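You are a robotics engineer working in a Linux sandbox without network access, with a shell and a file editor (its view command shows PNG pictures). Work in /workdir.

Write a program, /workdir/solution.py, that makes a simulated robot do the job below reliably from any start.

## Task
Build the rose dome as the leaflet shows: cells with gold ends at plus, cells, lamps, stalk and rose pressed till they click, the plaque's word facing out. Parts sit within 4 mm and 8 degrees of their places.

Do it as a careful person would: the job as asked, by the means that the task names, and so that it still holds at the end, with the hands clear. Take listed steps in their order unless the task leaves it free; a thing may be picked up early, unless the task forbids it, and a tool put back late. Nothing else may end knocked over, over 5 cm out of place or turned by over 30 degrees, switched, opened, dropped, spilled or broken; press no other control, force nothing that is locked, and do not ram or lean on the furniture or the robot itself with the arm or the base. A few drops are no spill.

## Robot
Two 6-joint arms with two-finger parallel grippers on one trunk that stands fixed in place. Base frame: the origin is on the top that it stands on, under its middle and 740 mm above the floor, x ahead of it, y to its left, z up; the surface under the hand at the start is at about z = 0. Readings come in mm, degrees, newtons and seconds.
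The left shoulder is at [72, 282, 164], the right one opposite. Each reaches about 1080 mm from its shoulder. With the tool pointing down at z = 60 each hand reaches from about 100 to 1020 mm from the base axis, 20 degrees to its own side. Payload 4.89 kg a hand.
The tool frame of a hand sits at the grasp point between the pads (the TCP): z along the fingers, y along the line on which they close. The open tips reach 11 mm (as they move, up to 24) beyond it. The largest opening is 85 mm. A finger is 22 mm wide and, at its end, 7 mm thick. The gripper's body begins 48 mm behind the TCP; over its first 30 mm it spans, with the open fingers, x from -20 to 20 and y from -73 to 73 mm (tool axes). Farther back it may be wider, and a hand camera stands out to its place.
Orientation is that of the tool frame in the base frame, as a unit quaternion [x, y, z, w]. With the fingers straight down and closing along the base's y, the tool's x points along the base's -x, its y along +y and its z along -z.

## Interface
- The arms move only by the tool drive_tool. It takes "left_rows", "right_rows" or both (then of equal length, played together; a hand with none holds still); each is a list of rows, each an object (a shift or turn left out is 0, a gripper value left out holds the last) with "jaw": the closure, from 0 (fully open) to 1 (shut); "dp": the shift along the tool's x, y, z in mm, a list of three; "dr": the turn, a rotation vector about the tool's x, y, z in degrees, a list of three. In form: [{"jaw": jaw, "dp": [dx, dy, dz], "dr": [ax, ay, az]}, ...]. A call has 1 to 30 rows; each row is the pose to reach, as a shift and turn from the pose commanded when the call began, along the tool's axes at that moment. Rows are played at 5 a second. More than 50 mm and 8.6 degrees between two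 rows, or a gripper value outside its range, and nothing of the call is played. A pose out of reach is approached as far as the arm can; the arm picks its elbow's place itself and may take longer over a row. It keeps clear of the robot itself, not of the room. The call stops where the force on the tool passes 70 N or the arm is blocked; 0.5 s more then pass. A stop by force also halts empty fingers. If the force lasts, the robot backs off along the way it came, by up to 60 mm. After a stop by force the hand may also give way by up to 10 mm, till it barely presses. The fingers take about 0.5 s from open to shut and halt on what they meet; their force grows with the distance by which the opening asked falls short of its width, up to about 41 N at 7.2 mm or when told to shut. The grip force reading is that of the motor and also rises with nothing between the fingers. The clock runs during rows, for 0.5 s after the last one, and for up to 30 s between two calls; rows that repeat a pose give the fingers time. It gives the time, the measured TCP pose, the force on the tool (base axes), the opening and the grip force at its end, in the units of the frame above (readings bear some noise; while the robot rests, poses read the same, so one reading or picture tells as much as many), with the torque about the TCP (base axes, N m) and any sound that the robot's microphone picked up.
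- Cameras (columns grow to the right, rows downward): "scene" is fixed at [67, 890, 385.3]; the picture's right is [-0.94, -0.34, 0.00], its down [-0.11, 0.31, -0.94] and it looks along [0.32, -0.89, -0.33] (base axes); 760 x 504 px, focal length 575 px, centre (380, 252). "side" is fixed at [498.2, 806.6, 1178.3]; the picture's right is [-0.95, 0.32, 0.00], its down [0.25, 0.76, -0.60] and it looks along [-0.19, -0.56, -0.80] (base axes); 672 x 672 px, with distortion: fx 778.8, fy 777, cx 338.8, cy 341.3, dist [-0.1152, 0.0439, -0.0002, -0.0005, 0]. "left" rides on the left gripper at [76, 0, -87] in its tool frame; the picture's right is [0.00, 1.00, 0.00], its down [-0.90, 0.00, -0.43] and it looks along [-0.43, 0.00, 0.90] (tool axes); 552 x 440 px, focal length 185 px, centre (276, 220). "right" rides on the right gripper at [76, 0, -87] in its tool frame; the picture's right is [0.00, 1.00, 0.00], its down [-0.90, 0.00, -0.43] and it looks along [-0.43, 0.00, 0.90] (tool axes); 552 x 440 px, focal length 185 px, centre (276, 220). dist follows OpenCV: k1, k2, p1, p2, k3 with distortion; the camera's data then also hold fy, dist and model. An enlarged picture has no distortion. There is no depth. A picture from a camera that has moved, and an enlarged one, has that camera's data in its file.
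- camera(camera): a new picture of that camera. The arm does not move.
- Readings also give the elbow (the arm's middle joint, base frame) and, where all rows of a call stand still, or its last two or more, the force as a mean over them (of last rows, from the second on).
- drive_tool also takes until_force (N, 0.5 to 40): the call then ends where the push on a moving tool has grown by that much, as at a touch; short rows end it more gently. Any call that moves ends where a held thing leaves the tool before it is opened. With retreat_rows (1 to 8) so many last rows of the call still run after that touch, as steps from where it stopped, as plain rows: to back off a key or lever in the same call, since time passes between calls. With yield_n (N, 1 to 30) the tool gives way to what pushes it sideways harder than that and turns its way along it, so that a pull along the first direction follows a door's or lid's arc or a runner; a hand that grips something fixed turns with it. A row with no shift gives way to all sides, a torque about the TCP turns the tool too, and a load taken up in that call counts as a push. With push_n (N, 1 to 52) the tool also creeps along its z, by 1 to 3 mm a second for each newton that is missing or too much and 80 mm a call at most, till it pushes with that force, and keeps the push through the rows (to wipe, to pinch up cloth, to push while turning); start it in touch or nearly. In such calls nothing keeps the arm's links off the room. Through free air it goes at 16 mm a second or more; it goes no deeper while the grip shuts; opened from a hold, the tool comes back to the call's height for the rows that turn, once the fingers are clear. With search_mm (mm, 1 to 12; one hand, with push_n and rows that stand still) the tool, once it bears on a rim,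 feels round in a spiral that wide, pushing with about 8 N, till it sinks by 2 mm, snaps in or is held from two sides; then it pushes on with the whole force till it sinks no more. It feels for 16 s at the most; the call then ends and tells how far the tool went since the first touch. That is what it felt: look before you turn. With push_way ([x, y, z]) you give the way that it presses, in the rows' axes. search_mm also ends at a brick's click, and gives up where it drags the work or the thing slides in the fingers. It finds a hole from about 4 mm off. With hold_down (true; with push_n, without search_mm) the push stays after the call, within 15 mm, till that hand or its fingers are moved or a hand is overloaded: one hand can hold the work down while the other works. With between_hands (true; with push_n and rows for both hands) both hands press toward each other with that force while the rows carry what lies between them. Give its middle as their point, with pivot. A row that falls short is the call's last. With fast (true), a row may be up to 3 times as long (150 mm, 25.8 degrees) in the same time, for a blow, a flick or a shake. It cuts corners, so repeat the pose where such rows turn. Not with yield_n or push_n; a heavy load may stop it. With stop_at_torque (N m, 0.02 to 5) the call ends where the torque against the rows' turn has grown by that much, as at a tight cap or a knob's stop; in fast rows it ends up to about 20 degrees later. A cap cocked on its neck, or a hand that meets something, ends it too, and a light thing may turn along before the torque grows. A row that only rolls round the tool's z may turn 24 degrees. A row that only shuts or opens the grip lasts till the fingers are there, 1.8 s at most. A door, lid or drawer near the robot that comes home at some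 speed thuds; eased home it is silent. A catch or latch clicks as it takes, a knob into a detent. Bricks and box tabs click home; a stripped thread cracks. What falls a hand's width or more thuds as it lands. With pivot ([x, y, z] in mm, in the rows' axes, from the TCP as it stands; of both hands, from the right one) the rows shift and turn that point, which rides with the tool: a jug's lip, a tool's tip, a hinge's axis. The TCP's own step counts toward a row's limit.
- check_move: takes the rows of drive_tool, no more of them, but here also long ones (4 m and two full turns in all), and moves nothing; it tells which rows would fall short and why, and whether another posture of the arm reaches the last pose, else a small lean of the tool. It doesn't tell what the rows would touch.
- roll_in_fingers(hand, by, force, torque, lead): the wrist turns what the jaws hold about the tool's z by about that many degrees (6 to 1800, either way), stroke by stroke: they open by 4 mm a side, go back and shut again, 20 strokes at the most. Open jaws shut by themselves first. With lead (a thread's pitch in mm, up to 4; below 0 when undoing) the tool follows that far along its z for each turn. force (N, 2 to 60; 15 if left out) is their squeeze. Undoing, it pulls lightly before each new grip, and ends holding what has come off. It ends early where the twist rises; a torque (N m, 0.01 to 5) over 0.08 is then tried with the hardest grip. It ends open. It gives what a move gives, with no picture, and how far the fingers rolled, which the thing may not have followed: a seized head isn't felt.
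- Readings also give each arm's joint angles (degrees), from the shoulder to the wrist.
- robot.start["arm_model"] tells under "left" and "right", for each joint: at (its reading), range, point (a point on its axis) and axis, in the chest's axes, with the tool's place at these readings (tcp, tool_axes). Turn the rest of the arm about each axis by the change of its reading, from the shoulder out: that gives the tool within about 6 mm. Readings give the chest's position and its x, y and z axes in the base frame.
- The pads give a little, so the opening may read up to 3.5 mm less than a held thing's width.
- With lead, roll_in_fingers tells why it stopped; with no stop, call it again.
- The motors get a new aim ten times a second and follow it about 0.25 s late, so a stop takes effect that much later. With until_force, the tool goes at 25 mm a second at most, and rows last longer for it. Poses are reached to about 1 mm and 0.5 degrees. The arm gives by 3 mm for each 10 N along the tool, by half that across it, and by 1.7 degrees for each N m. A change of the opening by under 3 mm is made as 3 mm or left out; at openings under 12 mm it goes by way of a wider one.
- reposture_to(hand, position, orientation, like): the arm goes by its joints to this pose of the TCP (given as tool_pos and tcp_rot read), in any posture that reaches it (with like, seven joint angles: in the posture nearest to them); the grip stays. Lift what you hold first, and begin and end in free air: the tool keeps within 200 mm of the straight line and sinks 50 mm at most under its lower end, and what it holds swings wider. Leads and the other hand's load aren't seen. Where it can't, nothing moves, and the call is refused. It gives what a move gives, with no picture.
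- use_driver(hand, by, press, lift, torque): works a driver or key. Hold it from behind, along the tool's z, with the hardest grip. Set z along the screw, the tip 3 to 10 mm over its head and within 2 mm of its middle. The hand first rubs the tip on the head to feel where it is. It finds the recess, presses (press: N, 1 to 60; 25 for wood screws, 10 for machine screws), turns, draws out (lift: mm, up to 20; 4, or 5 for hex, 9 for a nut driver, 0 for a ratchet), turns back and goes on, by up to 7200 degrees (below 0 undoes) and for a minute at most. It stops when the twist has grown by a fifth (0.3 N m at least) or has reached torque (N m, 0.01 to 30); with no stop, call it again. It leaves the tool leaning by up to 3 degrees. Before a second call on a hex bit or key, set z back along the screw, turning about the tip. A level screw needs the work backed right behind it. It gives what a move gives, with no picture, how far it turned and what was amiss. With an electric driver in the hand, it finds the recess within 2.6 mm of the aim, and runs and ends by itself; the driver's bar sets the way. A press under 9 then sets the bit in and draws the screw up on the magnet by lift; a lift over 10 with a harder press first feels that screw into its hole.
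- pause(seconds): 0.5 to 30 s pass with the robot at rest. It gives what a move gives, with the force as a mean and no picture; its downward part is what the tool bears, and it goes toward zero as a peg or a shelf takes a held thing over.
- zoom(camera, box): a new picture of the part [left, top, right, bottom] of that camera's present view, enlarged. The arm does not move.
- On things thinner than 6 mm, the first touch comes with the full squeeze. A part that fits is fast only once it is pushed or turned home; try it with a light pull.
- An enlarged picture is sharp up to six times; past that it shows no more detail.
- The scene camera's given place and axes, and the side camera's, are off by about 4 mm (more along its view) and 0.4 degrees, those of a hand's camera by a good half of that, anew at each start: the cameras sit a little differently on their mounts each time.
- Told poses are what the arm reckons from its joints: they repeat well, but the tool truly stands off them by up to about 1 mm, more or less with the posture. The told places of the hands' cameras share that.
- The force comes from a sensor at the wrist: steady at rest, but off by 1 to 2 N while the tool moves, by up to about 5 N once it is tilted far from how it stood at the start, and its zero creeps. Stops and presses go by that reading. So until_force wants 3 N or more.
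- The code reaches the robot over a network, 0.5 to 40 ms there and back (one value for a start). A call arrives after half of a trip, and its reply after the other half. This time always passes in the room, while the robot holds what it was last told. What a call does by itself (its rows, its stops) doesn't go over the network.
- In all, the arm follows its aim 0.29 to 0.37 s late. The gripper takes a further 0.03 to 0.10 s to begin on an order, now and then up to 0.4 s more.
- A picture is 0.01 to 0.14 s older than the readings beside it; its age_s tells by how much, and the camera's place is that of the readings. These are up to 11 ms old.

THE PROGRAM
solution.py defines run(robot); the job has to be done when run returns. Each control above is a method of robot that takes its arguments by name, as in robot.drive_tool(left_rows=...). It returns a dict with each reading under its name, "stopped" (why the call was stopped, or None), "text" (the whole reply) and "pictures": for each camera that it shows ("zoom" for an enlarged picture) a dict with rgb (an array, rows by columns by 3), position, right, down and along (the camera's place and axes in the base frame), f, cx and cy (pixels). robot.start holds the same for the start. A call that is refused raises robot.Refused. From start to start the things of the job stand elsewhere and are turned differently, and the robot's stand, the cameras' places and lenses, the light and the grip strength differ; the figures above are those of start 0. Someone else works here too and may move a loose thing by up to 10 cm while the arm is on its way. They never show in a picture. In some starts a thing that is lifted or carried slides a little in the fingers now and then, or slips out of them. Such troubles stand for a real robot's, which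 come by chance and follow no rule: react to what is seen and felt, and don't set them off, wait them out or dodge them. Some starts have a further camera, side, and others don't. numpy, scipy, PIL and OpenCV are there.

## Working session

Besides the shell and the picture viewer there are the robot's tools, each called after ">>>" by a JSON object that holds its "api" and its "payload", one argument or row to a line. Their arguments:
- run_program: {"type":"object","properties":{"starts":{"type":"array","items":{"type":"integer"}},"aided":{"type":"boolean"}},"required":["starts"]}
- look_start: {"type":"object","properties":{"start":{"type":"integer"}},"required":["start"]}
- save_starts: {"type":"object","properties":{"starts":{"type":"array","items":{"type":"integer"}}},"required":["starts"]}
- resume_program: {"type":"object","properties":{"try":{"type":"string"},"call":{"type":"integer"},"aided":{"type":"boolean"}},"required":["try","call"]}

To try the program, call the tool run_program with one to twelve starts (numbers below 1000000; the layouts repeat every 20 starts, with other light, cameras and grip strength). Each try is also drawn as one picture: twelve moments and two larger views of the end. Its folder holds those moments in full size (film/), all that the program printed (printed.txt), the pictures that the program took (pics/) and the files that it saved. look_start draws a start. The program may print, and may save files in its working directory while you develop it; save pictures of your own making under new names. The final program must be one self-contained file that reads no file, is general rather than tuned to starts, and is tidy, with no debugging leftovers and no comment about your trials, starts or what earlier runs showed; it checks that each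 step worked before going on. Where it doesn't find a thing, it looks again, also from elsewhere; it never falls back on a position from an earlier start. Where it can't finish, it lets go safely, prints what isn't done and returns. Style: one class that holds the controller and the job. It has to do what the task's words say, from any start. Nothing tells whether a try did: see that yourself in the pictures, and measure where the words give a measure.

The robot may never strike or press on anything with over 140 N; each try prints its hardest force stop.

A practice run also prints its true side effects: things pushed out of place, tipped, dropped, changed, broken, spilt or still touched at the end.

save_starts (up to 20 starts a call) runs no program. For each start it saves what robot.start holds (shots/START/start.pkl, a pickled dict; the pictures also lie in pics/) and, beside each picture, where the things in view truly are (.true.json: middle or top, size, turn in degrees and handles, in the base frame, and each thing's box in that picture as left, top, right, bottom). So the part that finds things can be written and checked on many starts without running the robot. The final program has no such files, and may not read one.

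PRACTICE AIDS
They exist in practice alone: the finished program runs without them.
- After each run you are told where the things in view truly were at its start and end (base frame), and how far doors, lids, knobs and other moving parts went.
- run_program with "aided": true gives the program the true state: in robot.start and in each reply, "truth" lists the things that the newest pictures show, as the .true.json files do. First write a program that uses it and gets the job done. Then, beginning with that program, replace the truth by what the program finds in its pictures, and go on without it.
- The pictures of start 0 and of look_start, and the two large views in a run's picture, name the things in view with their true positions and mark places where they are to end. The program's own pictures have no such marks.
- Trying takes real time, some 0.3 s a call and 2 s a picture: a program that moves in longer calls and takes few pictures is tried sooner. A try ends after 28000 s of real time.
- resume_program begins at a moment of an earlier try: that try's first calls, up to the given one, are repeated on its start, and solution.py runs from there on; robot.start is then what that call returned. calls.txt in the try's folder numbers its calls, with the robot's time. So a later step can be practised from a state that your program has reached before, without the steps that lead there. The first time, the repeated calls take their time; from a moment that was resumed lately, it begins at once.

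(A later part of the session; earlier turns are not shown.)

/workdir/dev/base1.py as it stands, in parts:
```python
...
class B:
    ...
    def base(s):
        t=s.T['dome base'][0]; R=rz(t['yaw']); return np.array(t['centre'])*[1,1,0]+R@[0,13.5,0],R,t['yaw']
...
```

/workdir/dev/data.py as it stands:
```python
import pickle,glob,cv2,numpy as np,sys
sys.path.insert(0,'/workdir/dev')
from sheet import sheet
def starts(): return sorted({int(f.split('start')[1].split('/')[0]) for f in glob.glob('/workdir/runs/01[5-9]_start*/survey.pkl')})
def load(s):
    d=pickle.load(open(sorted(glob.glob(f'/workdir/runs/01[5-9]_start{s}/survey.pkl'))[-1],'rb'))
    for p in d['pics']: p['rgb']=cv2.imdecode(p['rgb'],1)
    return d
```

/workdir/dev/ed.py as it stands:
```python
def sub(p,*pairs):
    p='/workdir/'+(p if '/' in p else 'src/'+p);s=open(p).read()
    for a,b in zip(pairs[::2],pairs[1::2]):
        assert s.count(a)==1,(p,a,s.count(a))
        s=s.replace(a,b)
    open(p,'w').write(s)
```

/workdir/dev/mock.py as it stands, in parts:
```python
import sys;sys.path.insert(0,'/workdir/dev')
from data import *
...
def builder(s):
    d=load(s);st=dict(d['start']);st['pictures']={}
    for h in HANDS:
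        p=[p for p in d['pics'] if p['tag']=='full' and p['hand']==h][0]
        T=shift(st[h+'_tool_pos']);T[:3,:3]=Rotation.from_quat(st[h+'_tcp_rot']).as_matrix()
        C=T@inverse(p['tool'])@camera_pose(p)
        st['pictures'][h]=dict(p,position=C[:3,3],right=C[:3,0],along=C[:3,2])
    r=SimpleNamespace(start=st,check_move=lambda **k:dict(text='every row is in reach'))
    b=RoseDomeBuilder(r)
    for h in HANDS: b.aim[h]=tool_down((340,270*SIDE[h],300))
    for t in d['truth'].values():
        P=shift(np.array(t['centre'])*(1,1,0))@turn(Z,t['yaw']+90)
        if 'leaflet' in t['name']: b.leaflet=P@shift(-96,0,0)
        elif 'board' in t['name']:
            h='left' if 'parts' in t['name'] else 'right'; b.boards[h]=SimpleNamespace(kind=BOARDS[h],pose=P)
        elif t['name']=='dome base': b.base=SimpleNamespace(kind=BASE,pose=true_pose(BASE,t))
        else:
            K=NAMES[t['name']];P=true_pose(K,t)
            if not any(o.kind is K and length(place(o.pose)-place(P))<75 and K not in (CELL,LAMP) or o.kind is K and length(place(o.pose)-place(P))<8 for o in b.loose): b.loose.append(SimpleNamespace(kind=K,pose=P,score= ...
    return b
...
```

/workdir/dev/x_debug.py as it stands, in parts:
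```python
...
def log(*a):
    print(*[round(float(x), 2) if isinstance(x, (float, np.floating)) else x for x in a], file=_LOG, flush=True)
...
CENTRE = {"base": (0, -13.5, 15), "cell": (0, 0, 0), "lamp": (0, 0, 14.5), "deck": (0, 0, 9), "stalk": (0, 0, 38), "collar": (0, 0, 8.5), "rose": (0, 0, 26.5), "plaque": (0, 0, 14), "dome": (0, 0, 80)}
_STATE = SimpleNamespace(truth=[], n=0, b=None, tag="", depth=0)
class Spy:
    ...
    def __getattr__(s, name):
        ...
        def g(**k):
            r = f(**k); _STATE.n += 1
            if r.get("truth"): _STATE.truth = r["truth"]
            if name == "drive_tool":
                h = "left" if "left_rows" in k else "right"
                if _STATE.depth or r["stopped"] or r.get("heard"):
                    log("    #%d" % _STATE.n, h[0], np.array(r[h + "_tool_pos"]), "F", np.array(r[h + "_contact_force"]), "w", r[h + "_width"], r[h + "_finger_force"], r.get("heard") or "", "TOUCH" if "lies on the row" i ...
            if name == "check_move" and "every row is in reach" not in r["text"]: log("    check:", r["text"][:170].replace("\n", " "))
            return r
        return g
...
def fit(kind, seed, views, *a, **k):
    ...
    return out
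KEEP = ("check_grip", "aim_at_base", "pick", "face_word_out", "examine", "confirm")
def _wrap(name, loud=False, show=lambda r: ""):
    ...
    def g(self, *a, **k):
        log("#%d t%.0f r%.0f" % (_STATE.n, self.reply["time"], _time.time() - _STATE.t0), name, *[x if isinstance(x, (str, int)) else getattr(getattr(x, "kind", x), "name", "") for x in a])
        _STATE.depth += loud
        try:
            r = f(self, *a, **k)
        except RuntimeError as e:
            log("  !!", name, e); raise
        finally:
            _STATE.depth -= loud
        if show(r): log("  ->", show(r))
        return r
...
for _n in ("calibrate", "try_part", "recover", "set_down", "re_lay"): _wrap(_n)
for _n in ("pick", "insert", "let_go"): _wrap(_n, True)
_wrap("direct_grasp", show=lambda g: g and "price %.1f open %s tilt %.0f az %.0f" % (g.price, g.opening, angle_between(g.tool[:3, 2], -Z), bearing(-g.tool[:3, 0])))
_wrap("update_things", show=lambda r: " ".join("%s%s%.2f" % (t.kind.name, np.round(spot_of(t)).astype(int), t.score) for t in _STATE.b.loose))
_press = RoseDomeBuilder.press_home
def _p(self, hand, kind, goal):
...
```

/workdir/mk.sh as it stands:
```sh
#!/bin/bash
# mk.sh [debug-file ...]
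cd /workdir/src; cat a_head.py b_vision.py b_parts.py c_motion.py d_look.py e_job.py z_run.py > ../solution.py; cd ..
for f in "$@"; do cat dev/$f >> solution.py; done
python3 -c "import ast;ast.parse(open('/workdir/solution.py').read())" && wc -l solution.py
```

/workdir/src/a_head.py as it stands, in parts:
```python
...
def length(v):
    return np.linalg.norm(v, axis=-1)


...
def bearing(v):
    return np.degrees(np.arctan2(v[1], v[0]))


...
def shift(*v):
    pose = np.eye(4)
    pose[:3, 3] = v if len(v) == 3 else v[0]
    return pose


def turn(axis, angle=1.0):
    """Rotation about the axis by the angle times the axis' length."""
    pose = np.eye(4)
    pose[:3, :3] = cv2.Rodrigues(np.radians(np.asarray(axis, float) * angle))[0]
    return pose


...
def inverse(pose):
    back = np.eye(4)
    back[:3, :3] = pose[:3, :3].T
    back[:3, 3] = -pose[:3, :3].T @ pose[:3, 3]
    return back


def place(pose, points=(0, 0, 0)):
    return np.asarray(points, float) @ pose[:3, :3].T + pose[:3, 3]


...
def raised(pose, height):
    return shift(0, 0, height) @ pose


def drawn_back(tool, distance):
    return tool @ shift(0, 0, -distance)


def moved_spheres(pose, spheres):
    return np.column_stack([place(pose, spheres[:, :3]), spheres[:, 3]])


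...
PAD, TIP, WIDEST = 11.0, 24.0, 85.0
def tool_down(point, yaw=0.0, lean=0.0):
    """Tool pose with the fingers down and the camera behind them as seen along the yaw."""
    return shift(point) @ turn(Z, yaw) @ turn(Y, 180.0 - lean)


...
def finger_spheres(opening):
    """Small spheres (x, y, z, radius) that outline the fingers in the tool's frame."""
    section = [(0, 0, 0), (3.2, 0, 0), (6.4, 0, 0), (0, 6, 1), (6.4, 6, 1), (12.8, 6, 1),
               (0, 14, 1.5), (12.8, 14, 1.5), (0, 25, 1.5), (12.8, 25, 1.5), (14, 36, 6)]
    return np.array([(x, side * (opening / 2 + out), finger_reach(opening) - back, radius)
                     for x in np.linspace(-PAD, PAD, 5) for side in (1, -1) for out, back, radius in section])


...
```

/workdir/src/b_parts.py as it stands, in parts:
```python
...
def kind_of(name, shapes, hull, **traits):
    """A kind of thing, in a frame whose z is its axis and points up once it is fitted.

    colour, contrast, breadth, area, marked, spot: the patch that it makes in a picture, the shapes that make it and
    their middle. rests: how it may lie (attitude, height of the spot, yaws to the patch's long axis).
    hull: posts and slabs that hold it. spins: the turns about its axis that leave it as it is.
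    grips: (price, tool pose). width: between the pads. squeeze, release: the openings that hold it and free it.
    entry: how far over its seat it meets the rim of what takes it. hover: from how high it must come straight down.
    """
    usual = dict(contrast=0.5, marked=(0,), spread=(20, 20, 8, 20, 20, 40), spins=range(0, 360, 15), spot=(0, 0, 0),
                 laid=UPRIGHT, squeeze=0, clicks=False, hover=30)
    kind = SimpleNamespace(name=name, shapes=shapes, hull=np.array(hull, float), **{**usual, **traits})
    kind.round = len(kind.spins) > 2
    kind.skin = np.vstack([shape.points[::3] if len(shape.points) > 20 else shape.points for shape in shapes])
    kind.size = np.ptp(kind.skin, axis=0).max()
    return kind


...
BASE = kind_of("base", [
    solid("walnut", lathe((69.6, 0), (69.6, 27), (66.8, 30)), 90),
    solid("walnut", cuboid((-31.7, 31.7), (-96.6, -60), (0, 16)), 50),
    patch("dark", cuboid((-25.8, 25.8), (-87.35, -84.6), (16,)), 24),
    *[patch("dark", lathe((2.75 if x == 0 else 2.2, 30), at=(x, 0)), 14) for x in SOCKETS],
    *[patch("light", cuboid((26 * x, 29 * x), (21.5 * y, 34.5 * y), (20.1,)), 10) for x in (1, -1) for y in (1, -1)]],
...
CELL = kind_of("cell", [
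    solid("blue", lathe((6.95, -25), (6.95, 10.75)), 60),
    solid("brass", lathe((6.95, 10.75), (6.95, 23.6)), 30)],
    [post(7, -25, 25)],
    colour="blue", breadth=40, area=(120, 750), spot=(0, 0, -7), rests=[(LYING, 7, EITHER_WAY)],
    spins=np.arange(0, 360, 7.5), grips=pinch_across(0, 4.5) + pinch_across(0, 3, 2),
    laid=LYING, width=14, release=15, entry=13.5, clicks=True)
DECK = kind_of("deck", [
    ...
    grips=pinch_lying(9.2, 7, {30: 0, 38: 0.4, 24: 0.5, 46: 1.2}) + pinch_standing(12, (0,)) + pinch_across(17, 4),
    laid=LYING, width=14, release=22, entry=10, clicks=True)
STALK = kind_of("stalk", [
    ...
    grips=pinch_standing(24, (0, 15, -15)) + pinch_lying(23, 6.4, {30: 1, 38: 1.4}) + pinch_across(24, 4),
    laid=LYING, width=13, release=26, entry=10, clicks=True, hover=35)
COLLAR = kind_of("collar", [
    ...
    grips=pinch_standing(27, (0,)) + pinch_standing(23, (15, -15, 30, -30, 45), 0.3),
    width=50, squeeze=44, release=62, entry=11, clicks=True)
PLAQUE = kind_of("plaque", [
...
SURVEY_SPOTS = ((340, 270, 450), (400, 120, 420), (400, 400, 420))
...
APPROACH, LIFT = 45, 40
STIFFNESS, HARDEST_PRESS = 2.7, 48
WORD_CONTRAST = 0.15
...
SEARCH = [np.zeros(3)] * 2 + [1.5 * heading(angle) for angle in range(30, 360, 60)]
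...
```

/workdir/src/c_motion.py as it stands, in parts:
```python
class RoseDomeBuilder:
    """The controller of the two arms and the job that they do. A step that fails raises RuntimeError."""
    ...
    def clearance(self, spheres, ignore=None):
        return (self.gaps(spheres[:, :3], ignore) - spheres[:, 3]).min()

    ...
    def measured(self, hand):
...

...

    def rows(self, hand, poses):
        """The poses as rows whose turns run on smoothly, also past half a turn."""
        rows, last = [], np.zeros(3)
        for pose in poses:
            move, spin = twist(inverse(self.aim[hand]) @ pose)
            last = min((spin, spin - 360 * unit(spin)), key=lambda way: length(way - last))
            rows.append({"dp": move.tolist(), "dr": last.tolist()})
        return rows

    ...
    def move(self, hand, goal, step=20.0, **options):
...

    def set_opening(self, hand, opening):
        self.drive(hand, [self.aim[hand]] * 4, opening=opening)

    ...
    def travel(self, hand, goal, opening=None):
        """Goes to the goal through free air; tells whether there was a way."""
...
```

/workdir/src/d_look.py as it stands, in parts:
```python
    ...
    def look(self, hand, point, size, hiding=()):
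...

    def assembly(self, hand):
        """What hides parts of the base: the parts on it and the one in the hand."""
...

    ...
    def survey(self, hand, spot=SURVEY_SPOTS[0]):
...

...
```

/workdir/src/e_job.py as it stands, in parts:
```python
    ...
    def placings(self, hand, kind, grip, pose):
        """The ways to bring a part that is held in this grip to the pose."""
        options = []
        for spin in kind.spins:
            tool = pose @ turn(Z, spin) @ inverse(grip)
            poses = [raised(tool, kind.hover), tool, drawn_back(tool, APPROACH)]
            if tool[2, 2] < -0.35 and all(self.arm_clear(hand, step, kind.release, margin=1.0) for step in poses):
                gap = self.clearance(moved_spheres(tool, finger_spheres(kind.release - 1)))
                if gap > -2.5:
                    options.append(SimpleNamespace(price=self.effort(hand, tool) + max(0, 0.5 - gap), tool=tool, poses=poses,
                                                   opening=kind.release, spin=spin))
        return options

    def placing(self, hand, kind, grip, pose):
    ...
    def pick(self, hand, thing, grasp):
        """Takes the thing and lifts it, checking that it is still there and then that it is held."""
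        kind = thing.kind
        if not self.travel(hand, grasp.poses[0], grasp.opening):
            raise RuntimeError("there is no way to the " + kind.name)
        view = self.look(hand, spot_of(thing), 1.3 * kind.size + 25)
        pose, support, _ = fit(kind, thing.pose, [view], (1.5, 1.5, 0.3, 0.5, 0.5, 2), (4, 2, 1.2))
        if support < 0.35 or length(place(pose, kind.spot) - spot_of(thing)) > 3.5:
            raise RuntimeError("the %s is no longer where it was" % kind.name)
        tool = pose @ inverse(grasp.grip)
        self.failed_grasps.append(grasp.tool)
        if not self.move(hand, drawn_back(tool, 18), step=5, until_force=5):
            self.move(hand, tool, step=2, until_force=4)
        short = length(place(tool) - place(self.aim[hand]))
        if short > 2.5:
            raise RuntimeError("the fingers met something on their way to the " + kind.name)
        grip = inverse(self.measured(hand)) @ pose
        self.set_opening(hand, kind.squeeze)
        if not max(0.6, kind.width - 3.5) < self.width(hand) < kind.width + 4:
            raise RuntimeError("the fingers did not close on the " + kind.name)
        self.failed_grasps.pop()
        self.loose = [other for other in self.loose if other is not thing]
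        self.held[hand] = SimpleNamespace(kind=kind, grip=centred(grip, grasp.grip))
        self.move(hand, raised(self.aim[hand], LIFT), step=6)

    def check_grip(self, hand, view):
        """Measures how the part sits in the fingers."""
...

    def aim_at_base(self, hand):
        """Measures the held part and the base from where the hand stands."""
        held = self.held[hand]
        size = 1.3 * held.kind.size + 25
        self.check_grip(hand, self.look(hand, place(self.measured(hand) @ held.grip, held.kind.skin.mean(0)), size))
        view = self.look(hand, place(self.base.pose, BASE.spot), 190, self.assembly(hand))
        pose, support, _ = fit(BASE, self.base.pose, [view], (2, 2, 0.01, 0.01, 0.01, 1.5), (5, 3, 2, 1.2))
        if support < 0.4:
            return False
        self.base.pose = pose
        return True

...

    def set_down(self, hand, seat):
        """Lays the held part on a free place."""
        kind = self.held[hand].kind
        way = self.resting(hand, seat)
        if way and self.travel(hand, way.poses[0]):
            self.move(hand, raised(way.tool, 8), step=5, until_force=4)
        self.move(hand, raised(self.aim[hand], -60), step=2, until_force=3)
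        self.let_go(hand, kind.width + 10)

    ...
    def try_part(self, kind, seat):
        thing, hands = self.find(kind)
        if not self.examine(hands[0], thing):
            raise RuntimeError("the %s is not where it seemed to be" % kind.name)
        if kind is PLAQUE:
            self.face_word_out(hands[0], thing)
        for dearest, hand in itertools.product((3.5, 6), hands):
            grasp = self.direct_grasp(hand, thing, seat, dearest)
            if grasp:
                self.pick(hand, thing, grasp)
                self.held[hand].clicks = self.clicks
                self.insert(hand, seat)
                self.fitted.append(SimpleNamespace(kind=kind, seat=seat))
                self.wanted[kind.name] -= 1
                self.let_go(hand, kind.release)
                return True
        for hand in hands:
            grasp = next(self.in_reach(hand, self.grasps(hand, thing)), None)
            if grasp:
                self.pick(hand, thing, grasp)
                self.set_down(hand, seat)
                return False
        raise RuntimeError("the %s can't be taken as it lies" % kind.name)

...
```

>>> {"api": "resume_program", "payload": {
  "try": "024_start7",
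  "call": 83
}}

```text
start 7: the program ran to its end; ended at 152 s after 19 calls; force stops 0; side effects: dome cell1 is still touched; dome base is still touched; picture: runs/025_start7/film.png
truly, at the start (base frame, mm): dome base middle [306.0, 0.0, 15.0], turned 58.0 degrees; moss deck middle [489.0, 360.0, 17.0], turned 158.0 degrees; rose leaf collar middle [310.0, -313.0, 17.0], turned -112.0 degrees; brass plaque middle [249.0, -309.0, 22.0], turned -90.0 degrees; clear dome middle [440.0, -249.0, 88.0], turned -109.0 degrees; battery cell middle [251.0, 335.0, 15.0], turned -90.0 degrees; battery cell middle [251.0, 245.0, 15.0], turned -90.0 degrees; lamp plug middle [312.0, 202.0, 15.0], turned -164.0 degrees; lamp plug middle [512.0, 214.0, 15.0], turned -105.0 degrees; rose stalk middle [329.0, -195.0, 48.0], turned -90.0 degrees; velvet rose head middle [217.0, -189.0, 35.0], turned 111.0 degrees; rose dome leaflet middle [635.0, 5.0, 133.0], turned -90.0 degrees; rose dome parts board middle [360.0, 290.0, 10.0], turned -90.0 degrees; rose dome trimmings board middle [354.0, -270.0, 11.0], turned -90.0 degrees
truly, at the end (base frame, mm): dome base middle [304.0, 1.0, 15.0], turned 58.0 degrees; moss deck middle [489.0, 360.0, 17.0], turned 158.0 degrees; rose leaf collar middle [310.0, -313.0, 17.0], turned -112.0 degrees; brass plaque middle [249.0, -309.0, 22.0], turned -90.0 degrees; clear dome middle [440.0, -249.0, 88.0], turned -109.0 degrees; battery cell middle [251.0, 335.0, 15.0], turned -90.0 degrees; battery cell middle [269.0, 23.0, 15.0], turned 58.0 degrees; lamp plug middle [312.0, 202.0, 15.0], turned -164.0 degrees; lamp plug middle [512.0, 214.0, 15.0], turned -105.0 degrees; rose stalk middle [329.0,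 -195.0, 48.0], turned -90.0 degrees; velvet rose head middle [217.0, -189.0, 35.0], turned 111.0 degrees; rose dome parts board middle [360.0, 290.0, 10.0], turned -90.0 degrees; rose dome trimmings board middle [354.0, -270.0, 11.0], turned -90.0 degrees; rose dome leaflet middle [635.0, 5.0, 133.0], turned -90.0 degrees
15 -> 14.0 7.8 [2.6, -1.3, 0.3] [269.0, 22.9, 33.5] None
time: 126.3
left_tool_pos: [269.0, 22.9, 33.5]
left_tcp_rot: [0.875, 0.485, -0.001, -0.002]
left_contact_force: [2.6, -1.3, 0.3]
left_mean force: [1.09, -0.47, 1.09]
left_ft_torque: [-0.07, 0.01, -0.01]
left_width: 14.0
left_finger_force: 7.8
left_joint angles: [44.8, 11.2, 0.0, 129.9, 140.9, 90.0, -77.2]
left_elbow: [114.0, 357.0, 581.0]
right_tool_pos: [249.8, -199.8, 649.6]
right_tcp_rot: [-0.001, 1.0, -0.001, 0.002]
right_contact_force: [-0.4, -0.1, -0.6]
right_mean force: [-0.44, -0.11, -0.61]
right_ft_torque: [0.01, -0.06, 0.0]
right_width: 85.3
right_finger_force: 0.1
right_joint angles: [22.0, -11.1, 0.0, 48.8, 37.8, 90.2, 21.9]
right_elbow: [-19.0, -444.0, 580.9]
left joints allow a turn about the tool's z of: [90.0, -250.0]
chest position: [-0.1, -0.1, 164.1]
chest axes: [[1.0, 0.0, 0.0], [0.0, 1.0, 0.0], [0.0, 0.0, 1.0]]
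0 -> 14.0 31.2 [0.6, 0.1, 3.6] [269.1, 22.9, 33.5] None
14 -> 14.0 8.6 [2.9, -1.4, 2.9] [269.2, 22.8, 33.4] None
0 -> 14.0 31.6 [0.2, 0.4, 3.4] [269.3, 22.7, 33.4] None
15 -> 16.6 0.1 [0.1, 0.4, 0.9] [268.3, 23.3, 33.3] None
0 -> 14.0 29.0 [-0.1, 0.7, 2.9] [268.7, 23.0, 33.3] None
15.5 -> 14.4 0.1 [-0.3, 0.9, 2.5] [268.6, 23.0, 33.1] None
0 -> 14.0 30.2 [1.1, -0.1, 0.1] [268.8, 22.9, 33.2] None
16 -> 14.4 0.1 [-1.0, 0.5, 0.5] [268.6, 23.0, 33.1] None
0 -> 14.0 29.0 [-0.7, 1.0, 2.8] [268.7, 22.9, 33.2] None
16.5 -> 15.5 0.1 [-0.5, 0.2, 0.6] [268.4, 23.1, 33.0] None
0 -> 14.0 29.3 [0.1, 0.4, 3.1] [268.9, 22.8, 33.3] None
17 -> 15.5 0.1 [0.2, 1.0, 0.7] [268.4, 23.1, 33.1] None
0 -> 14.0 28.9 [0.5, 1.0, 3.4] [268.8, 22.8, 33.3] None
10 -> 14.0 19.4 [0.0, 1.0, 3.4] [268.8, 22.8, 33.3] None
13 -> 14.0 31.6 [3.3, 1.1, 3.4] [269.1, 22.9, 33.4] None
16 -> 16.9 0.2 [-0.5, 0.8, 0.8] [269.0, 23.0, 33.9] stopped in row 2 (left hand): the held thing left the tool; the commanded pose is now the measured one
13 -> 18.4 0.1 [-2.4, 2.6, 3.7] [268.3, 23.2, 34.4] None
16.5 -> 15.5 0.0 [-1.5, 1.1, -0.4] [267.9, 23.2, 34.6] None
```

```bash
cd /workdir; cat > solution.py <<'EOF'
def run(robot):
    def show(t,r): print(t,'->',r['left_width'],r['left_finger_force'],r['left_contact_force'],r['left_tool_pos'],(r['stopped'] or '')[:40],r.get('heard'));return r
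    def jaw(w,n=3): return show(w,robot.drive_tool(left_rows=[dict(jaw=1-w/85)]*n))
    def dz(d,n,**k): return show('dz%s'%d,robot.drive_tool(left_rows=[dict(dp=[0,0,d*(i+1)/n]) for i in range(n)]+[dict(dp=[0,0,d])],**k))
    dz(-1.5,1)
    jaw(18);jaw(0);jaw(21);jaw(0);jaw(18)
    dz(-6,3);dz(-12,3)
    jaw(0)
    dz(15,10,until_force=4)
    for k in range(8):
        if dz(2,2).get('heard'): break
    dz(2,2)
    dz(-40,5)
    robot.camera(camera='left')
EOF
```

```text
(no output)
```

>>> {"api": "resume_program", "payload": {
  "try": "024_start7",
  "call": 80
}}

```text
start 7: the program ran to its end; ended at 141 s after 15 calls; force stops 0; side effects: none; picture: runs/026_start7/film.png
truly, at the start (base frame, mm): dome base middle [306.0, 0.0, 15.0], turned 58.0 degrees; moss deck middle [489.0, 360.0, 17.0], turned 158.0 degrees; rose leaf collar middle [310.0, -313.0, 17.0], turned -112.0 degrees; brass plaque middle [249.0, -309.0, 22.0], turned -90.0 degrees; clear dome middle [440.0, -249.0, 88.0], turned -109.0 degrees; battery cell middle [251.0, 335.0, 15.0], turned -90.0 degrees; battery cell middle [251.0, 245.0, 15.0], turned -90.0 degrees; lamp plug middle [312.0, 202.0, 15.0], turned -164.0 degrees; lamp plug middle [512.0, 214.0, 15.0], turned -105.0 degrees; rose stalk middle [329.0, -195.0, 48.0], turned -90.0 degrees; velvet rose head middle [217.0, -189.0, 35.0], turned 111.0 degrees; rose dome leaflet middle [635.0, 5.0, 133.0], turned -90.0 degrees; rose dome parts board middle [360.0, 290.0, 10.0], turned -90.0 degrees; rose dome trimmings board middle [354.0, -270.0, 11.0], turned -90.0 degrees
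truly, at the end (base frame, mm): dome base middle [305.0, 0.0, 15.0], turned 58.0 degrees; moss deck middle [489.0, 360.0, 17.0], turned 158.0 degrees; rose leaf collar middle [310.0, -313.0, 17.0], turned -112.0 degrees; brass plaque middle [249.0, -309.0, 22.0], turned -90.0 degrees; clear dome middle [440.0, -249.0, 88.0], turned -109.0 degrees; battery cell middle [251.0, 335.0, 15.0], turned -90.0 degrees; battery cell middle [270.0, 22.0, 14.0], turned 58.0 degrees; lamp plug middle [312.0, 202.0, 15.0], turned -164.0 degrees; lamp plug middle [512.0, 214.0, 15.0], turned -105.0 degrees; rose stalk middle [329.0, -195.0, 48.0], turned -90.0 degrees; velvet rose head middle [217.0, -189.0, 35.0], turned 111.0 degrees; rose dome parts board middle [360.0, 290.0, 10.0], turned -90.0 degrees; rose dome trimmings board middle [354.0, -270.0, 11.0], turned -90.0 degrees; rose dome leaflet middle [635.0, 5.0, 133.0], turned -90.0 degrees
dz-1.5 -> 14.0 32.2 [0.4, -0.5, 0.8] [268.8, 22.9, 35.7]  None
18 -> 16.9 0.0 [-1.1, 1.5, 0.8] [268.3, 23.3, 35.7]  None
0 -> 14.0 28.5 [1.0, -0.5, 0.3] [269.0, 22.8, 36.0]  None
21 -> 18.4 0.0 [-1.6, 1.7, 0.7] [268.3, 23.3, 36.0]  None
0 -> 14.0 28.7 [0.8, 0.2, -0.1] [269.1, 22.8, 36.5]  None
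18 -> 16.9 0.0 [-0.7, 0.7, 0.4] [268.6, 23.1, 36.4]  None
dz-6 -> 17.3 0.0 [0.1, 1.0, -0.8] [268.0, 23.2, 41.7]  None
dz-12 -> 18.0 0.1 [0.5, 0.2, -0.7] [268.5, 22.8, 54.2]  None
0 -> 0.0 25.7 [0.4, 0.2, -0.5] [268.5, 22.8, 54.2]  None
dz15 -> 0.0 26.1 [0.7, 0.4, 0.7] [268.5, 22.9, 47.6] stopped in row 7 (left hand): the force  None
dz2 -> 0.0 25.7 [0.0, 0.9, 5.7] [268.6, 22.8, 47.4]  None
dz2 -> 0.0 25.5 [0.4, -1.4, 3.3] [268.9, 22.7, 45.0]  snap
dz2 -> 0.0 26.0 [0.6, -1.2, 7.2] [268.9, 22.8, 44.8]  None
dz-40 -> 0.0 25.6 [0.2, 0.0, -0.2] [268.7, 23.1, 81.0]  None
```

```bash
cd /workdir; cat > /tmp/e.py <<'EOF'
import sys,re;sys.path.insert(0,'/workdir/dev')
from ed import sub
s=open('/workdir/src/e_job.py').read()
a=s.index("    def aim_at_base(self, hand):");b=s.index("    def set_down(self, hand, seat):")
s=s[:a]+'''    def refit_base(self, hand):
        """Measures the base from where the hand stands; tells whether it is still in its place."""
        view = self.look(hand, place(self.base.pose, BASE.spot), 190, self.assembly(hand))
        pose, support, _ = fit(BASE, self.base.pose, [view], (2, 2, 0.01, 0.01, 0.01, 1.5), (5, 3, 2, 1.2))
        if support > 0.4:
            self.base.pose = pose
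        return support > 0.4

    def aim_at_base(self, hand):
        """Measures the held part and the base from where the hand stands."""
        held = self.held[hand]
        size = 1.3 * held.kind.size + 25
        self.check_grip(hand, self.look(hand, place(self.measured(hand) @ held.grip, held.kind.skin.mean(0)), size))
        return self.refit_base(hand)

    def insert(self, hand, seat):
        """Brings the held part to the seat and feels it in."""
        held = self.held[hand]
        kind = held.kind
        for spot in SURVEY_SPOTS:
            way = self.placing(hand, kind, held.grip, self.base.pose @ seat)
            if way is None or not self.travel(hand, way.poses[0]):
                raise RuntimeError("the %s can't be brought to its place as it is held" % kind.name)
            if self.aim_at_base(hand):
                break
            self.survey(hand, spot)
        else:
            raise RuntimeError("the base is not to be seen")
        for aside in SEARCH:
            goal = shift(self.base.pose[:3, :3] @ aside) @ self.base.pose @ seat @ turn(Z, way.spin) @ inverse(held.grip)
            above = max(kind.entry + 3, self.aim[hand][2, 3] - goal[2, 3])
            self.move(hand, raised(goal, above), step=5)
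            if not self.move(hand, raised(goal, kind.entry + 3), step=5, until_force=4):
                self.move(hand, raised(goal, -3), step=1.2, until_force=4)
            if self.went_in(hand, kind, goal):
                return
            self.move(hand, raised(self.aim[hand], 6 + self.push(hand) / STIFFNESS), step=3)
            self.aim_at_base(hand)
        raise RuntimeError("the %s does not go into its place" % kind.name)

    def went_in(self, hand, kind, goal):
        """Tells whether the part that has just touched is past the rim, and then presses it as hard as it may."""
        height = lambda: self.measured(hand)[2, 3] - goal[2, 3]
        touch = height()
        if not kind.press or touch > kind.entry + 2.5:
            return touch < kind.entry / 2
        if self.press(hand, PROBING_FORCE):
            return True
        inside = height() < min(touch - 1, kind.entry - 1) or height() < kind.entry - 3.5
        if inside:
            self.press(hand, kind.press)
        return inside

    def press(self, hand, force):
        """Presses down step by step, up to that force; tells whether a click came."""
        clicks, start = self.clicks, self.measured(hand)[2, 3]
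        while self.clicks == clicks and self.push(hand) < force and start - self.measured(hand)[2, 3] < 12:
            self.move(hand, raised(self.aim[hand], -2), step=1)
        return self.clicks > clicks

    def press_from_above(self, hand, kind, seat):
        """Clicks a part that lies in its place home with the shut finger tips."""
        self.set_opening(hand, 0)
        self.refit_base(hand)
        pose = self.base.pose @ seat
        top = np.append(pose[:2, 3], place(pose, kind.skin)[:, 2].max() + TIP)
        tool = tool_down(top, bearing(-self.aim[hand][:3, 0]))
        self.move(hand, raised(tool, kind.entry + 8), step=8)
        self.move(hand, raised(tool, -3), step=1.5, until_force=4)
        self.press(hand, HARDEST_PRESS)
        self.move(hand, raised(tool, APPROACH), step=8)

    def let_go(self, hand, opening):
        """Eases off, opens the fingers and draws them back."""
        self.move(hand, raised(self.aim[hand], max(0, self.push(hand) - 2) / STIFFNESS), step=3)
        self.set_opening(hand, opening)
        self.held[hand] = None
        self.move(hand, drawn_back(self.aim[hand], APPROACH), step=8)

    def confirm(self, hand, kind, seat):
        """Looks whether the part sits in its place."""
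        self.refit_base(hand)
        goal = self.base.pose @ seat
        view = self.look(hand, place(goal, kind.skin.mean(0)), 1.3 * kind.size + 25)
        pose, support, _ = fit(kind, goal, [view], (2, 2, 0.5, 2, 2, 4), (5, 3, 2, 1.2))
        return support

    def assemble(self, hand, kind, seat):
        """Puts the held part in its place and checks that it is home."""
        clicks = self.clicks
        self.insert(hand, seat)
        if kind is CELL:
            self.move(hand, raised(self.aim[hand], 3), step=3)
        self.let_go(hand, kind.release)
        self.fitted.append(SimpleNamespace(kind=kind, seat=seat))
        self.wanted[kind.name] -= 1
        if kind.clicks and self.clicks == clicks:
            self.press_from_above(hand, kind, seat)
        self.confirm(hand, kind, seat)

'''+s[b:]
open('/workdir/src/e_job.py','w').write(s)
sub('e_job.py',"""                self.held[hand].clicks = self.clicks
                self.insert(hand, seat)
                self.fitted.append(SimpleNamespace(kind=kind, seat=seat))
                self.wanted[kind.name] -= 1
                self.let_go(hand, kind.release)
""","""                self.assemble(hand, kind, seat)
""")
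sub('c_motion.py',"""    def rows(self""","""    def push(self, hand):
        return self.reply[hand + "_contact_force"][2]

    def rows(self""")
sub('b_parts.py',"width=14, release=15, entry=13.5","width=14, release=17.5, entry=13.5",
"squeeze=0, clicks=False,","squeeze=0, clicks=False, press=0,",
"width=14, release=22, entry=10, clicks=True","width=14, release=22, entry=10, clicks=True, press=45",
"release=26, entry=10, clicks=True,","release=26, entry=10, clicks=True, press=45,",
"entry=11, clicks=True","entry=11, clicks=True, press=20",
"STIFFNESS, HARDEST_PRESS = 2.7, 48","STIFFNESS, PROBING_FORCE, HARDEST_PRESS = 2.7, 12, 48")
s=open('/workdir/dev/x_debug.py').read()
a=s.index("_press = RoseDomeBuilder.press_home");b=s.index("def run(robot):")
s=s[:a]+'''_press = RoseDomeBuilder.went_in
def _p(self, hand, kind, goal):
    h0 = self.measured(hand)[2, 3] - goal[2, 3]; r = _press(self, hand, kind, goal)
    log("  went_in", kind.name, "touch", h0, "end", self.measured(hand)[2, 3] - goal[2, 3], "F", self.push(hand), "off", place(self.measured(hand))[:2] - place(goal)[:2], r); return r
RoseDomeBuilder.went_in = _p
'''+s[b:]
s=s.replace('("pick", "insert", "let_go")','("pick", "insert", "let_go", "press_from_above")').replace('"aim_at_base", "pick"','"refit_base", "pick"')
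s=s.replace('''log("    check:", r["text"][:170].replace("\\n", " "))''','''log("    check:", r["text"][:5], r["text"].split("(", 1)[-1][:75].replace("\\n", " "))''')
open('/workdir/dev/x_debug.py','w').write(s)
EOF
python3 /tmp/e.py; ./mk.sh x_debug.py; cat > dev/l.sh <<'EOF'
#!/bin/bash
# brief log: l.sh run [pattern-to-drop]
grep -v -E "^    (#|check)|^  -> [a-z]+\[|update_things${2:+|$2}" /workdir/runs/$1*/log.txt | cut -c1-170
EOF
chmod +x dev/l.sh
```

```text
1360 solution.py
```

>>> {"api": "run_program", "payload": {
  "starts": [7],
  "aided": true
}}

```text
start 7: the program ran to its end; ended at 636 s after 303 calls; force stops 0; side effects: none; picture: runs/027_start7/film.png
truly, at the start (base frame, mm): dome base middle [306.0, 0.0, 15.0], turned 58.0 degrees; moss deck middle [489.0, 360.0, 17.0], turned 158.0 degrees; rose leaf collar middle [310.0, -313.0, 17.0], turned -112.0 degrees; brass plaque middle [249.0, -309.0, 22.0], turned -90.0 degrees; clear dome middle [440.0, -249.0, 88.0], turned -109.0 degrees; battery cell middle [251.0, 335.0, 15.0], turned -90.0 degrees; battery cell middle [251.0, 245.0, 15.0], turned -90.0 degrees; lamp plug middle [312.0, 202.0, 15.0], turned -164.0 degrees; lamp plug middle [512.0, 214.0, 15.0], turned -105.0 degrees; rose stalk middle [329.0, -195.0, 48.0], turned -90.0 degrees; velvet rose head middle [217.0, -189.0, 35.0], turned 111.0 degrees; rose dome leaflet middle [635.0, 5.0, 133.0], turned -90.0 degrees; rose dome parts board middle [360.0, 290.0, 10.0], turned -90.0 degrees; rose dome trimmings board middle [354.0, -270.0, 11.0], turned -90.0 degrees
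truly, at the end (base frame, mm): dome base middle [306.0, 0.0, 15.0], turned 58.0 degrees; moss deck middle [489.0, 360.0, 17.0], turned 158.0 degrees; rose leaf collar middle [310.0, -313.0, 17.0], turned -112.0 degrees; brass plaque middle [249.0, -309.0, 22.0], turned -90.0 degrees; clear dome middle [440.0, -249.0, 88.0], turned -109.0 degrees; battery cell middle [468.0, 260.0, 15.0], turned 0.0 degrees; battery cell middle [389.0, 260.0, 15.0], turned 0.0 degrees; lamp plug middle [312.0, 202.0, 15.0], turned -164.0 degrees; lamp plug middle [604.0, 305.0, 7.0], turned -136.0 degrees; rose stalk middle [329.0, -195.0, 48.0], turned -90.0 degrees; velvet rose head middle [217.0, -189.0, 35.0], turned 111.0 degrees; rose dome parts board middle [360.0, 290.0, 10.0], turned -90.0 degrees; rose dome leaflet middle [635.0, 5.0, 133.0], turned -90.0 degrees
in run
    try: b.build()
         ~~~~~~~^^
  File "solution.py", line 1265, in build
    self.fit_part(kind, seat)
    ~~~~~~~~~~~~~^^^^^^^^^^^^
  File "solution.py", line 1254, in fit_part
    raise RuntimeError("the %s could not be fitted" % kind.name)
RuntimeError: the cell could not be fitted
```

```bash
cd /workdir; sed -n 1,40p runs/027*/log.txt | cut -c1-200; python3 dev/mock.py 27
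```

```text
#12 t8 r9 update_things left 
  -> deck[489 361  15]0.94 cell[250 252  13]0.90 cell[250 342  12]0.81 stalk[252 337  44]0.58 lamp[311 203  11]0.77 lamp[514 213  11]0.71
#12 t8 r11 update_things right 
  -> dome[ 440 -245  161]0.66 deck[489 361  15]0.94 rose[ 216 -184   38]0.91 collar[ 310 -310   14]0.91 cell[250 252  13]0.90 cell[250 342  12]0.81 stalk[ 330 -189   44]0.81 lamp[311 203  11]0.77 lamp
#12 t8 r12 calibrate right
  #27 calibrate base sup 0.92 moved [-4.9 -3.6  0. ] [0.  0.  0.2] [305.8   0.8  15. ] err [-0.2  0.8  0. ] tilt 0.0/0 dyaw -0.4
#27 t40 r30 calibrate left
  #41 calibrate base sup 0.91 moved [-0.1  0.5  0. ] [ 0.  -0.  -0.2] [305.3   0.9  15. ] err [-0.7  0.9  0. ] tilt 0.0/0 dyaw -0.5
#41 t66 r47 try_part cell 
#47 t72 r51 update_things left 
  -> dome[ 440 -245  161]0.66 deck[489 361  12]0.92 rose[ 216 -184   38]0.91 collar[ 310 -310   14]0.91 cell[251 253  13]0.91 cell[251 344  12]0.79 stalk[ 330 -189   44]0.81 lamp[311 205  11]0.81 lamp
    check: left  row 11: the arm would meet the robot's body; short by 4.0 mm and 2.0 degree
    check: left  row 14: the arm would meet the robot's body; short by 18.0 mm and 0.0 degre
    check: left  row 15: the arm would meet the robot's body; short by 34.0 mm and 0.0 degre
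  #60 examine cell sup 0.87 moved [-3.1 -0.1  0.2] [ 0.1 -2.9 -2.1] [250.8 246.1  15.3] err [-0.2  1.1  0.3] tilt 90.6/11
  #60 examine cell sup 0.86 moved [-0. -0.  0.] [0.  0.  3.5] [250.8 246.1  15.3] err [-0.2  1.1  0.3] tilt 90.5/11
#60 t87 r63 direct_grasp left cell  
#60 t87 r63 direct_grasp right cell  
#60 t87 r64 direct_grasp left cell  6
#60 t87 r64 direct_grasp right cell  6
#61 t87 r66 pick left cell 
    #63 l [251.2 245.6  80.2] F [1.  0.3 0.4] w 26.3 0.0  
  #64 pick cell sup 0.84 moved [ 0.  -0.2 -0.5] [-0.  0. -0.] [250.7 246.5  15.3] err [-0.3  1.5  0.3] tilt 90.6/11
    #65 l [250.6 246.3  53.2] F [0.6 0.1 0.2] w 26.3 0.1  
    #66 l [250.3 247.2  35.4] F [0.9 0.3 0.6] w 26.3 0.0  
    #67 l [250.6 246.9  37.1] F [0.2 0.5 5.2] w 14.0 31.5  
    #68 l [250.4 246.7  74.9] F [ 0.5 -0.1 -0.5] w 14.0 31.4  
#68 t101 r75 set_down left 
#68 t101 r75 direct_grasp left cell 
#68 t101 r76 direct_grasp left cell 
#68 t101 r76 direct_grasp left cell 
#68 t101 r77 direct_grasp left cell 
#68 t101 r77 direct_grasp left cell 
#68 t101 r78 direct_grasp left cell 
#68 t101 r78 direct_grasp left cell 
#68 t101 r79 direct_grasp left cell 
#68 t101 r79 direct_grasp left cell 
#68 t101 r80 direct_grasp left cell 
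#68 t101 r80 direct_grasp left cell 
#68 t101 r81 direct_grasp left cell Traceback (most recent call last):
  File "/workdir/dev/mock.py", line 39, in <module>
    g=b.direct_grasp(h,th,seat)
  File "<string>", line 1029, in direct_grasp
  File "<string>", line 1029, in <genexpr>
  File "<string>", line 975, in in_reach
  File "<string>", line 797, in park
  File "<string>", line 793, in travel
  File "<string>", line 735, in drive
AttributeError: 'types.SimpleNamespace' object has no attribute 'drive_tool'
```

```bash
cd /workdir; cat > /tmp/e.py <<'EOF'
import sys,re;sys.path.insert(0,'/workdir/dev')
from ed import sub
sub('b_parts.py',"width=14, release=17.5, entry=13.5","width=14, release=17.5, early=6, entry=13.5",
"squeeze=0, clicks=False,","squeeze=0, early=0, clicks=False,")
sub('e_job.py',"gap = self.clearance(moved_spheres(tool, finger_spheres(kind.release - 1)))","gap = self.clearance(moved_spheres(raised(tool, kind.early), finger_spheres(kind.release - 3)))",
"""        if kind is CELL:
            self.move(hand, raised(self.aim[hand], 3), step=3)
""","""        if kind.early:
            self.move(hand, raised(self.aim[hand], kind.early / 2), step=3)
""",
"""        grip = inverse(self.measured(hand)) @ pose
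        self.set_opening(hand, kind.squeeze)
""","""        self.trim(hand, self.aim[hand])
        self.set_opening(hand, kind.squeeze)
        grip = inverse(self.measured(hand)) @ pose
""",
"""            if not self.move(hand, raised(goal, kind.entry + 3), step=5, until_force=4):
                self.move(hand, raised(goal, -3), step=1.2, until_force=4)
""","""            if not self.move(hand, raised(goal, kind.entry + 3), step=5, until_force=4):
                self.trim(hand, self.aim[hand])
                self.move(hand, raised(self.aim[hand], -kind.entry - 6), step=1.2, until_force=4)
""")
sub('c_motion.py',"""    def set_opening(self""","""    def trim(self, hand, goal):
        \"\"\"Takes up the little by which the arm has missed the goal.\"\"\"
        for _ in range(2):
            miss = place(goal) - place(self.measured(hand))
            if 0.3 < length(miss) < 1.5:
                self.move(hand, shift(miss) @ self.aim[hand])

    def set_opening(self""")
sub('dev/mock.py',"    b=RoseDomeBuilder(r)\n","    b=RoseDomeBuilder(r);b.park=lambda h:True\n")
s=open('/workdir/dev/x_debug.py').read()
s=s.replace("def run(robot):",'''_trim = RoseDomeBuilder.trim
def _t(self, hand, goal):
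    m0 = place(goal) - place(self.measured(hand)); _trim(self, hand, goal)
    log("  trim", np.round(m0, 2).tolist(), np.round(place(goal) - place(self.measured(hand)), 2).tolist())
RoseDomeBuilder.trim = _t
def run(robot):''')
s=s.replace('''        log("#%d t%.0f r%.0f" % (_STATE.n, self.reply["time"], _time.time() - _STATE.t0), name,''','''        if name != "direct_grasp" or not _STATE.quiet: log("#%d t%.0f r%.0f" % (_STATE.n, self.reply["time"], _time.time() - _STATE.t0), name,''')
s=s.replace('''        _STATE.depth += loud
''','''        _STATE.depth += loud; _STATE.quiet += name == "set_down"
''').replace('''            _STATE.depth -= loud
''','''            _STATE.depth -= loud; _STATE.quiet -= name == "set_down"
''').replace('depth=0)','depth=0, quiet=0)')
open('/workdir/dev/x_debug.py','w').write(s)
EOF
python3 /tmp/e.py; ./mk.sh x_debug.py; python3 dev/mock.py 27 28 36
```

```text
1374 solution.py
27 ce:3.4 ce:2.9 de:0.6 la:NONE(14) la:NONE(10) st:0.0 co:0.4 ro:0.0 pl:1.7 do:0.0 5s
28 ce:6.7 ce:3.3 de:0.6 la:2.9 la:NONE(14) st:0.0 co:5.6 ro:0.1 pl:1.4 do:0.0 5s
36 ce:2.8 ce:2.9 de:0.5 la:3.0 la:2.5 st:0.1 co:0.3 ro:0.1 pl:1.7 do:0.0 6s
```

>>> {"api": "run_program", "payload": {
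  "starts": [7,36],
  "aided": true
}}

```text
start 7: the program ran to its end; ended at 730 s after 617 calls; force stops 0; side effects: none; picture: runs/028_start7/film.png
truly, at the start (base frame, mm): dome base middle [306.0, 0.0, 15.0], turned 58.0 degrees; moss deck middle [489.0, 360.0, 17.0], turned 158.0 degrees; rose leaf collar middle [310.0, -313.0, 17.0], turned -112.0 degrees; brass plaque middle [249.0, -309.0, 22.0], turned -90.0 degrees; clear dome middle [440.0, -249.0, 88.0], turned -109.0 degrees; battery cell middle [251.0, 335.0, 15.0], turned -90.0 degrees; battery cell middle [251.0, 245.0, 15.0], turned -90.0 degrees; lamp plug middle [312.0, 202.0, 15.0], turned -164.0 degrees; lamp plug middle [512.0, 214.0, 15.0], turned -105.0 degrees; rose stalk middle [329.0, -195.0, 48.0], turned -90.0 degrees; velvet rose head middle [217.0, -189.0, 35.0], turned 111.0 degrees; rose dome leaflet middle [635.0, 5.0, 133.0], turned -90.0 degrees; rose dome parts board middle [360.0, 290.0, 10.0], turned -90.0 degrees; rose dome trimmings board middle [354.0, -270.0, 11.0], turned -90.0 degrees
truly, at the end (base frame, mm): dome base middle [303.0, 3.0, 15.0], turned 58.0 degrees; moss deck middle [290.0, 9.0, 33.0], turned 58.0 degrees; rose leaf collar middle [310.0, -313.0, 17.0], turned -112.0 degrees; brass plaque middle [249.0, -309.0, 22.0], turned -90.0 degrees; clear dome middle [440.0, -249.0, 88.0], turned -109.0 degrees; battery cell middle [315.0, -5.0, 13.0], turned 58.0 degrees; battery cell middle [267.0, 25.0, 14.0], turned 58.0 degrees; lamp plug middle [385.0, -339.0, 15.0], turned -2.0 degrees; lamp plug middle [272.0, -21.0, 36.0], turned 161.0 degrees; rose stalk middle [329.0, -195.0, 48.0], turned -90.0 degrees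; velvet rose head middle [217.0, -189.0, 35.0], turned 111.0 degrees; rose dome parts board middle [360.0, 290.0, 10.0], turned -90.0 degrees
the cell does not go into its place
the lamp does not go into its place
the lamp is not where it seemed to be
the lamp is not where it seemed to be
the lamp is not where it seemed to be
the lamp is not where it seemed to be
the lamp is not where it seemed to be
the lamp is not where it seemed to be
the lamp is not where it seemed to be
the lamp is not where it seemed to be
in run
    try: b.build()
         ~~~~~~~^^
  File "solution.py", line 1274, in build
    self.fit_part(kind, seat)
    ~~~~~~~~~~~~~^^^^^^^^^^^^
  File "solution.py", line 1263, in fit_part
    raise RuntimeError("the %s could not be fitted" % kind.name)
RuntimeError: the lamp could not be fitted

start 36: the program ran to its end; ended at 837 s after 707 calls; force stops 0; side effects: none; picture: runs/028_start36/film.png
truly, at the start (base frame, mm): dome base middle [390.0, -59.0, 15.0], turned 71.0 degrees; moss deck middle [446.0, 266.0, 17.0], turned -154.0 degrees; rose leaf collar middle [439.0, -235.0, 17.0], turned -145.0 degrees; brass plaque middle [255.0, -379.0, 22.0], turned -91.0 degrees; clear dome middle [441.0, -378.0, 88.0], turned 164.0 degrees; battery cell middle [255.0, 279.0, 15.0], turned -91.0 degrees; battery cell middle [253.0, 189.0, 15.0], turned -91.0 degrees; lamp plug middle [329.0, 320.0, 15.0], turned 81.0 degrees; lamp plug middle [296.0, 334.0, 15.0], turned -8.0 degrees; rose stalk middle [337.0, -266.0, 48.0], turned -91.0 degrees; velvet rose head middle [248.0, -237.0, 35.0], turned -26.0 degrees; rose dome leaflet middle [636.0, -72.0, 133.0], turned -90.0 degrees; rose dome parts board middle [363.0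, 232.0, 10.0], turned -91.0 degrees; rose dome trimmings board middle [361.0, -341.0, 11.0], turned -91.0 degrees
truly, at the end (base frame, mm): dome base middle [389.0, -59.0, 15.0], turned 72.0 degrees; moss deck middle [377.0, -55.0, 33.0], turned 72.0 degrees; rose leaf collar middle [439.0, -235.0, 17.0], turned -145.0 degrees; brass plaque middle [255.0, -379.0, 22.0], turned -91.0 degrees; clear dome middle [441.0, -378.0, 88.0], turned 164.0 degrees; battery cell middle [403.0, -64.0, 14.0], turned 72.0 degrees; battery cell middle [350.0, -46.0, 14.0], turned 72.0 degrees; lamp plug middle [365.0, -89.0, 35.0], turned 89.0 degrees; lamp plug middle [300.0, 304.0, 15.0], turned -6.0 degrees; rose stalk middle [337.0, -266.0, 48.0], turned -91.0 degrees; velvet rose head middle [248.0, -237.0, 35.0], turned -26.0 degrees; rose dome parts board middle [364.0, 232.0, 10.0], turned -91.0 degrees
the lamp does not go into its place
the lamp does not go into its place
the lamp does not go into its place
the lamp is not where it seemed to be
the lamp is not where it seemed to be
the lamp is not where it seemed to be
the lamp is not where it seemed to be
the lamp is not where it seemed to be
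the lamp is not where it seemed to be
the lamp is not where it seemed to be
the lamp is not where it seemed to be
the lamp is not where it seemed to be
in run
    try: b.build()
         ~~~~~~~^^
  File "solution.py", line 1274, in build
    self.fit_part(kind, seat)
    ~~~~~~~~~~~~~^^^^^^^^^^^^
  File "solution.py", line 1263, in fit_part
    raise RuntimeError("the %s could not be fitted" % kind.name)
RuntimeError: the lamp could not be fitted
```

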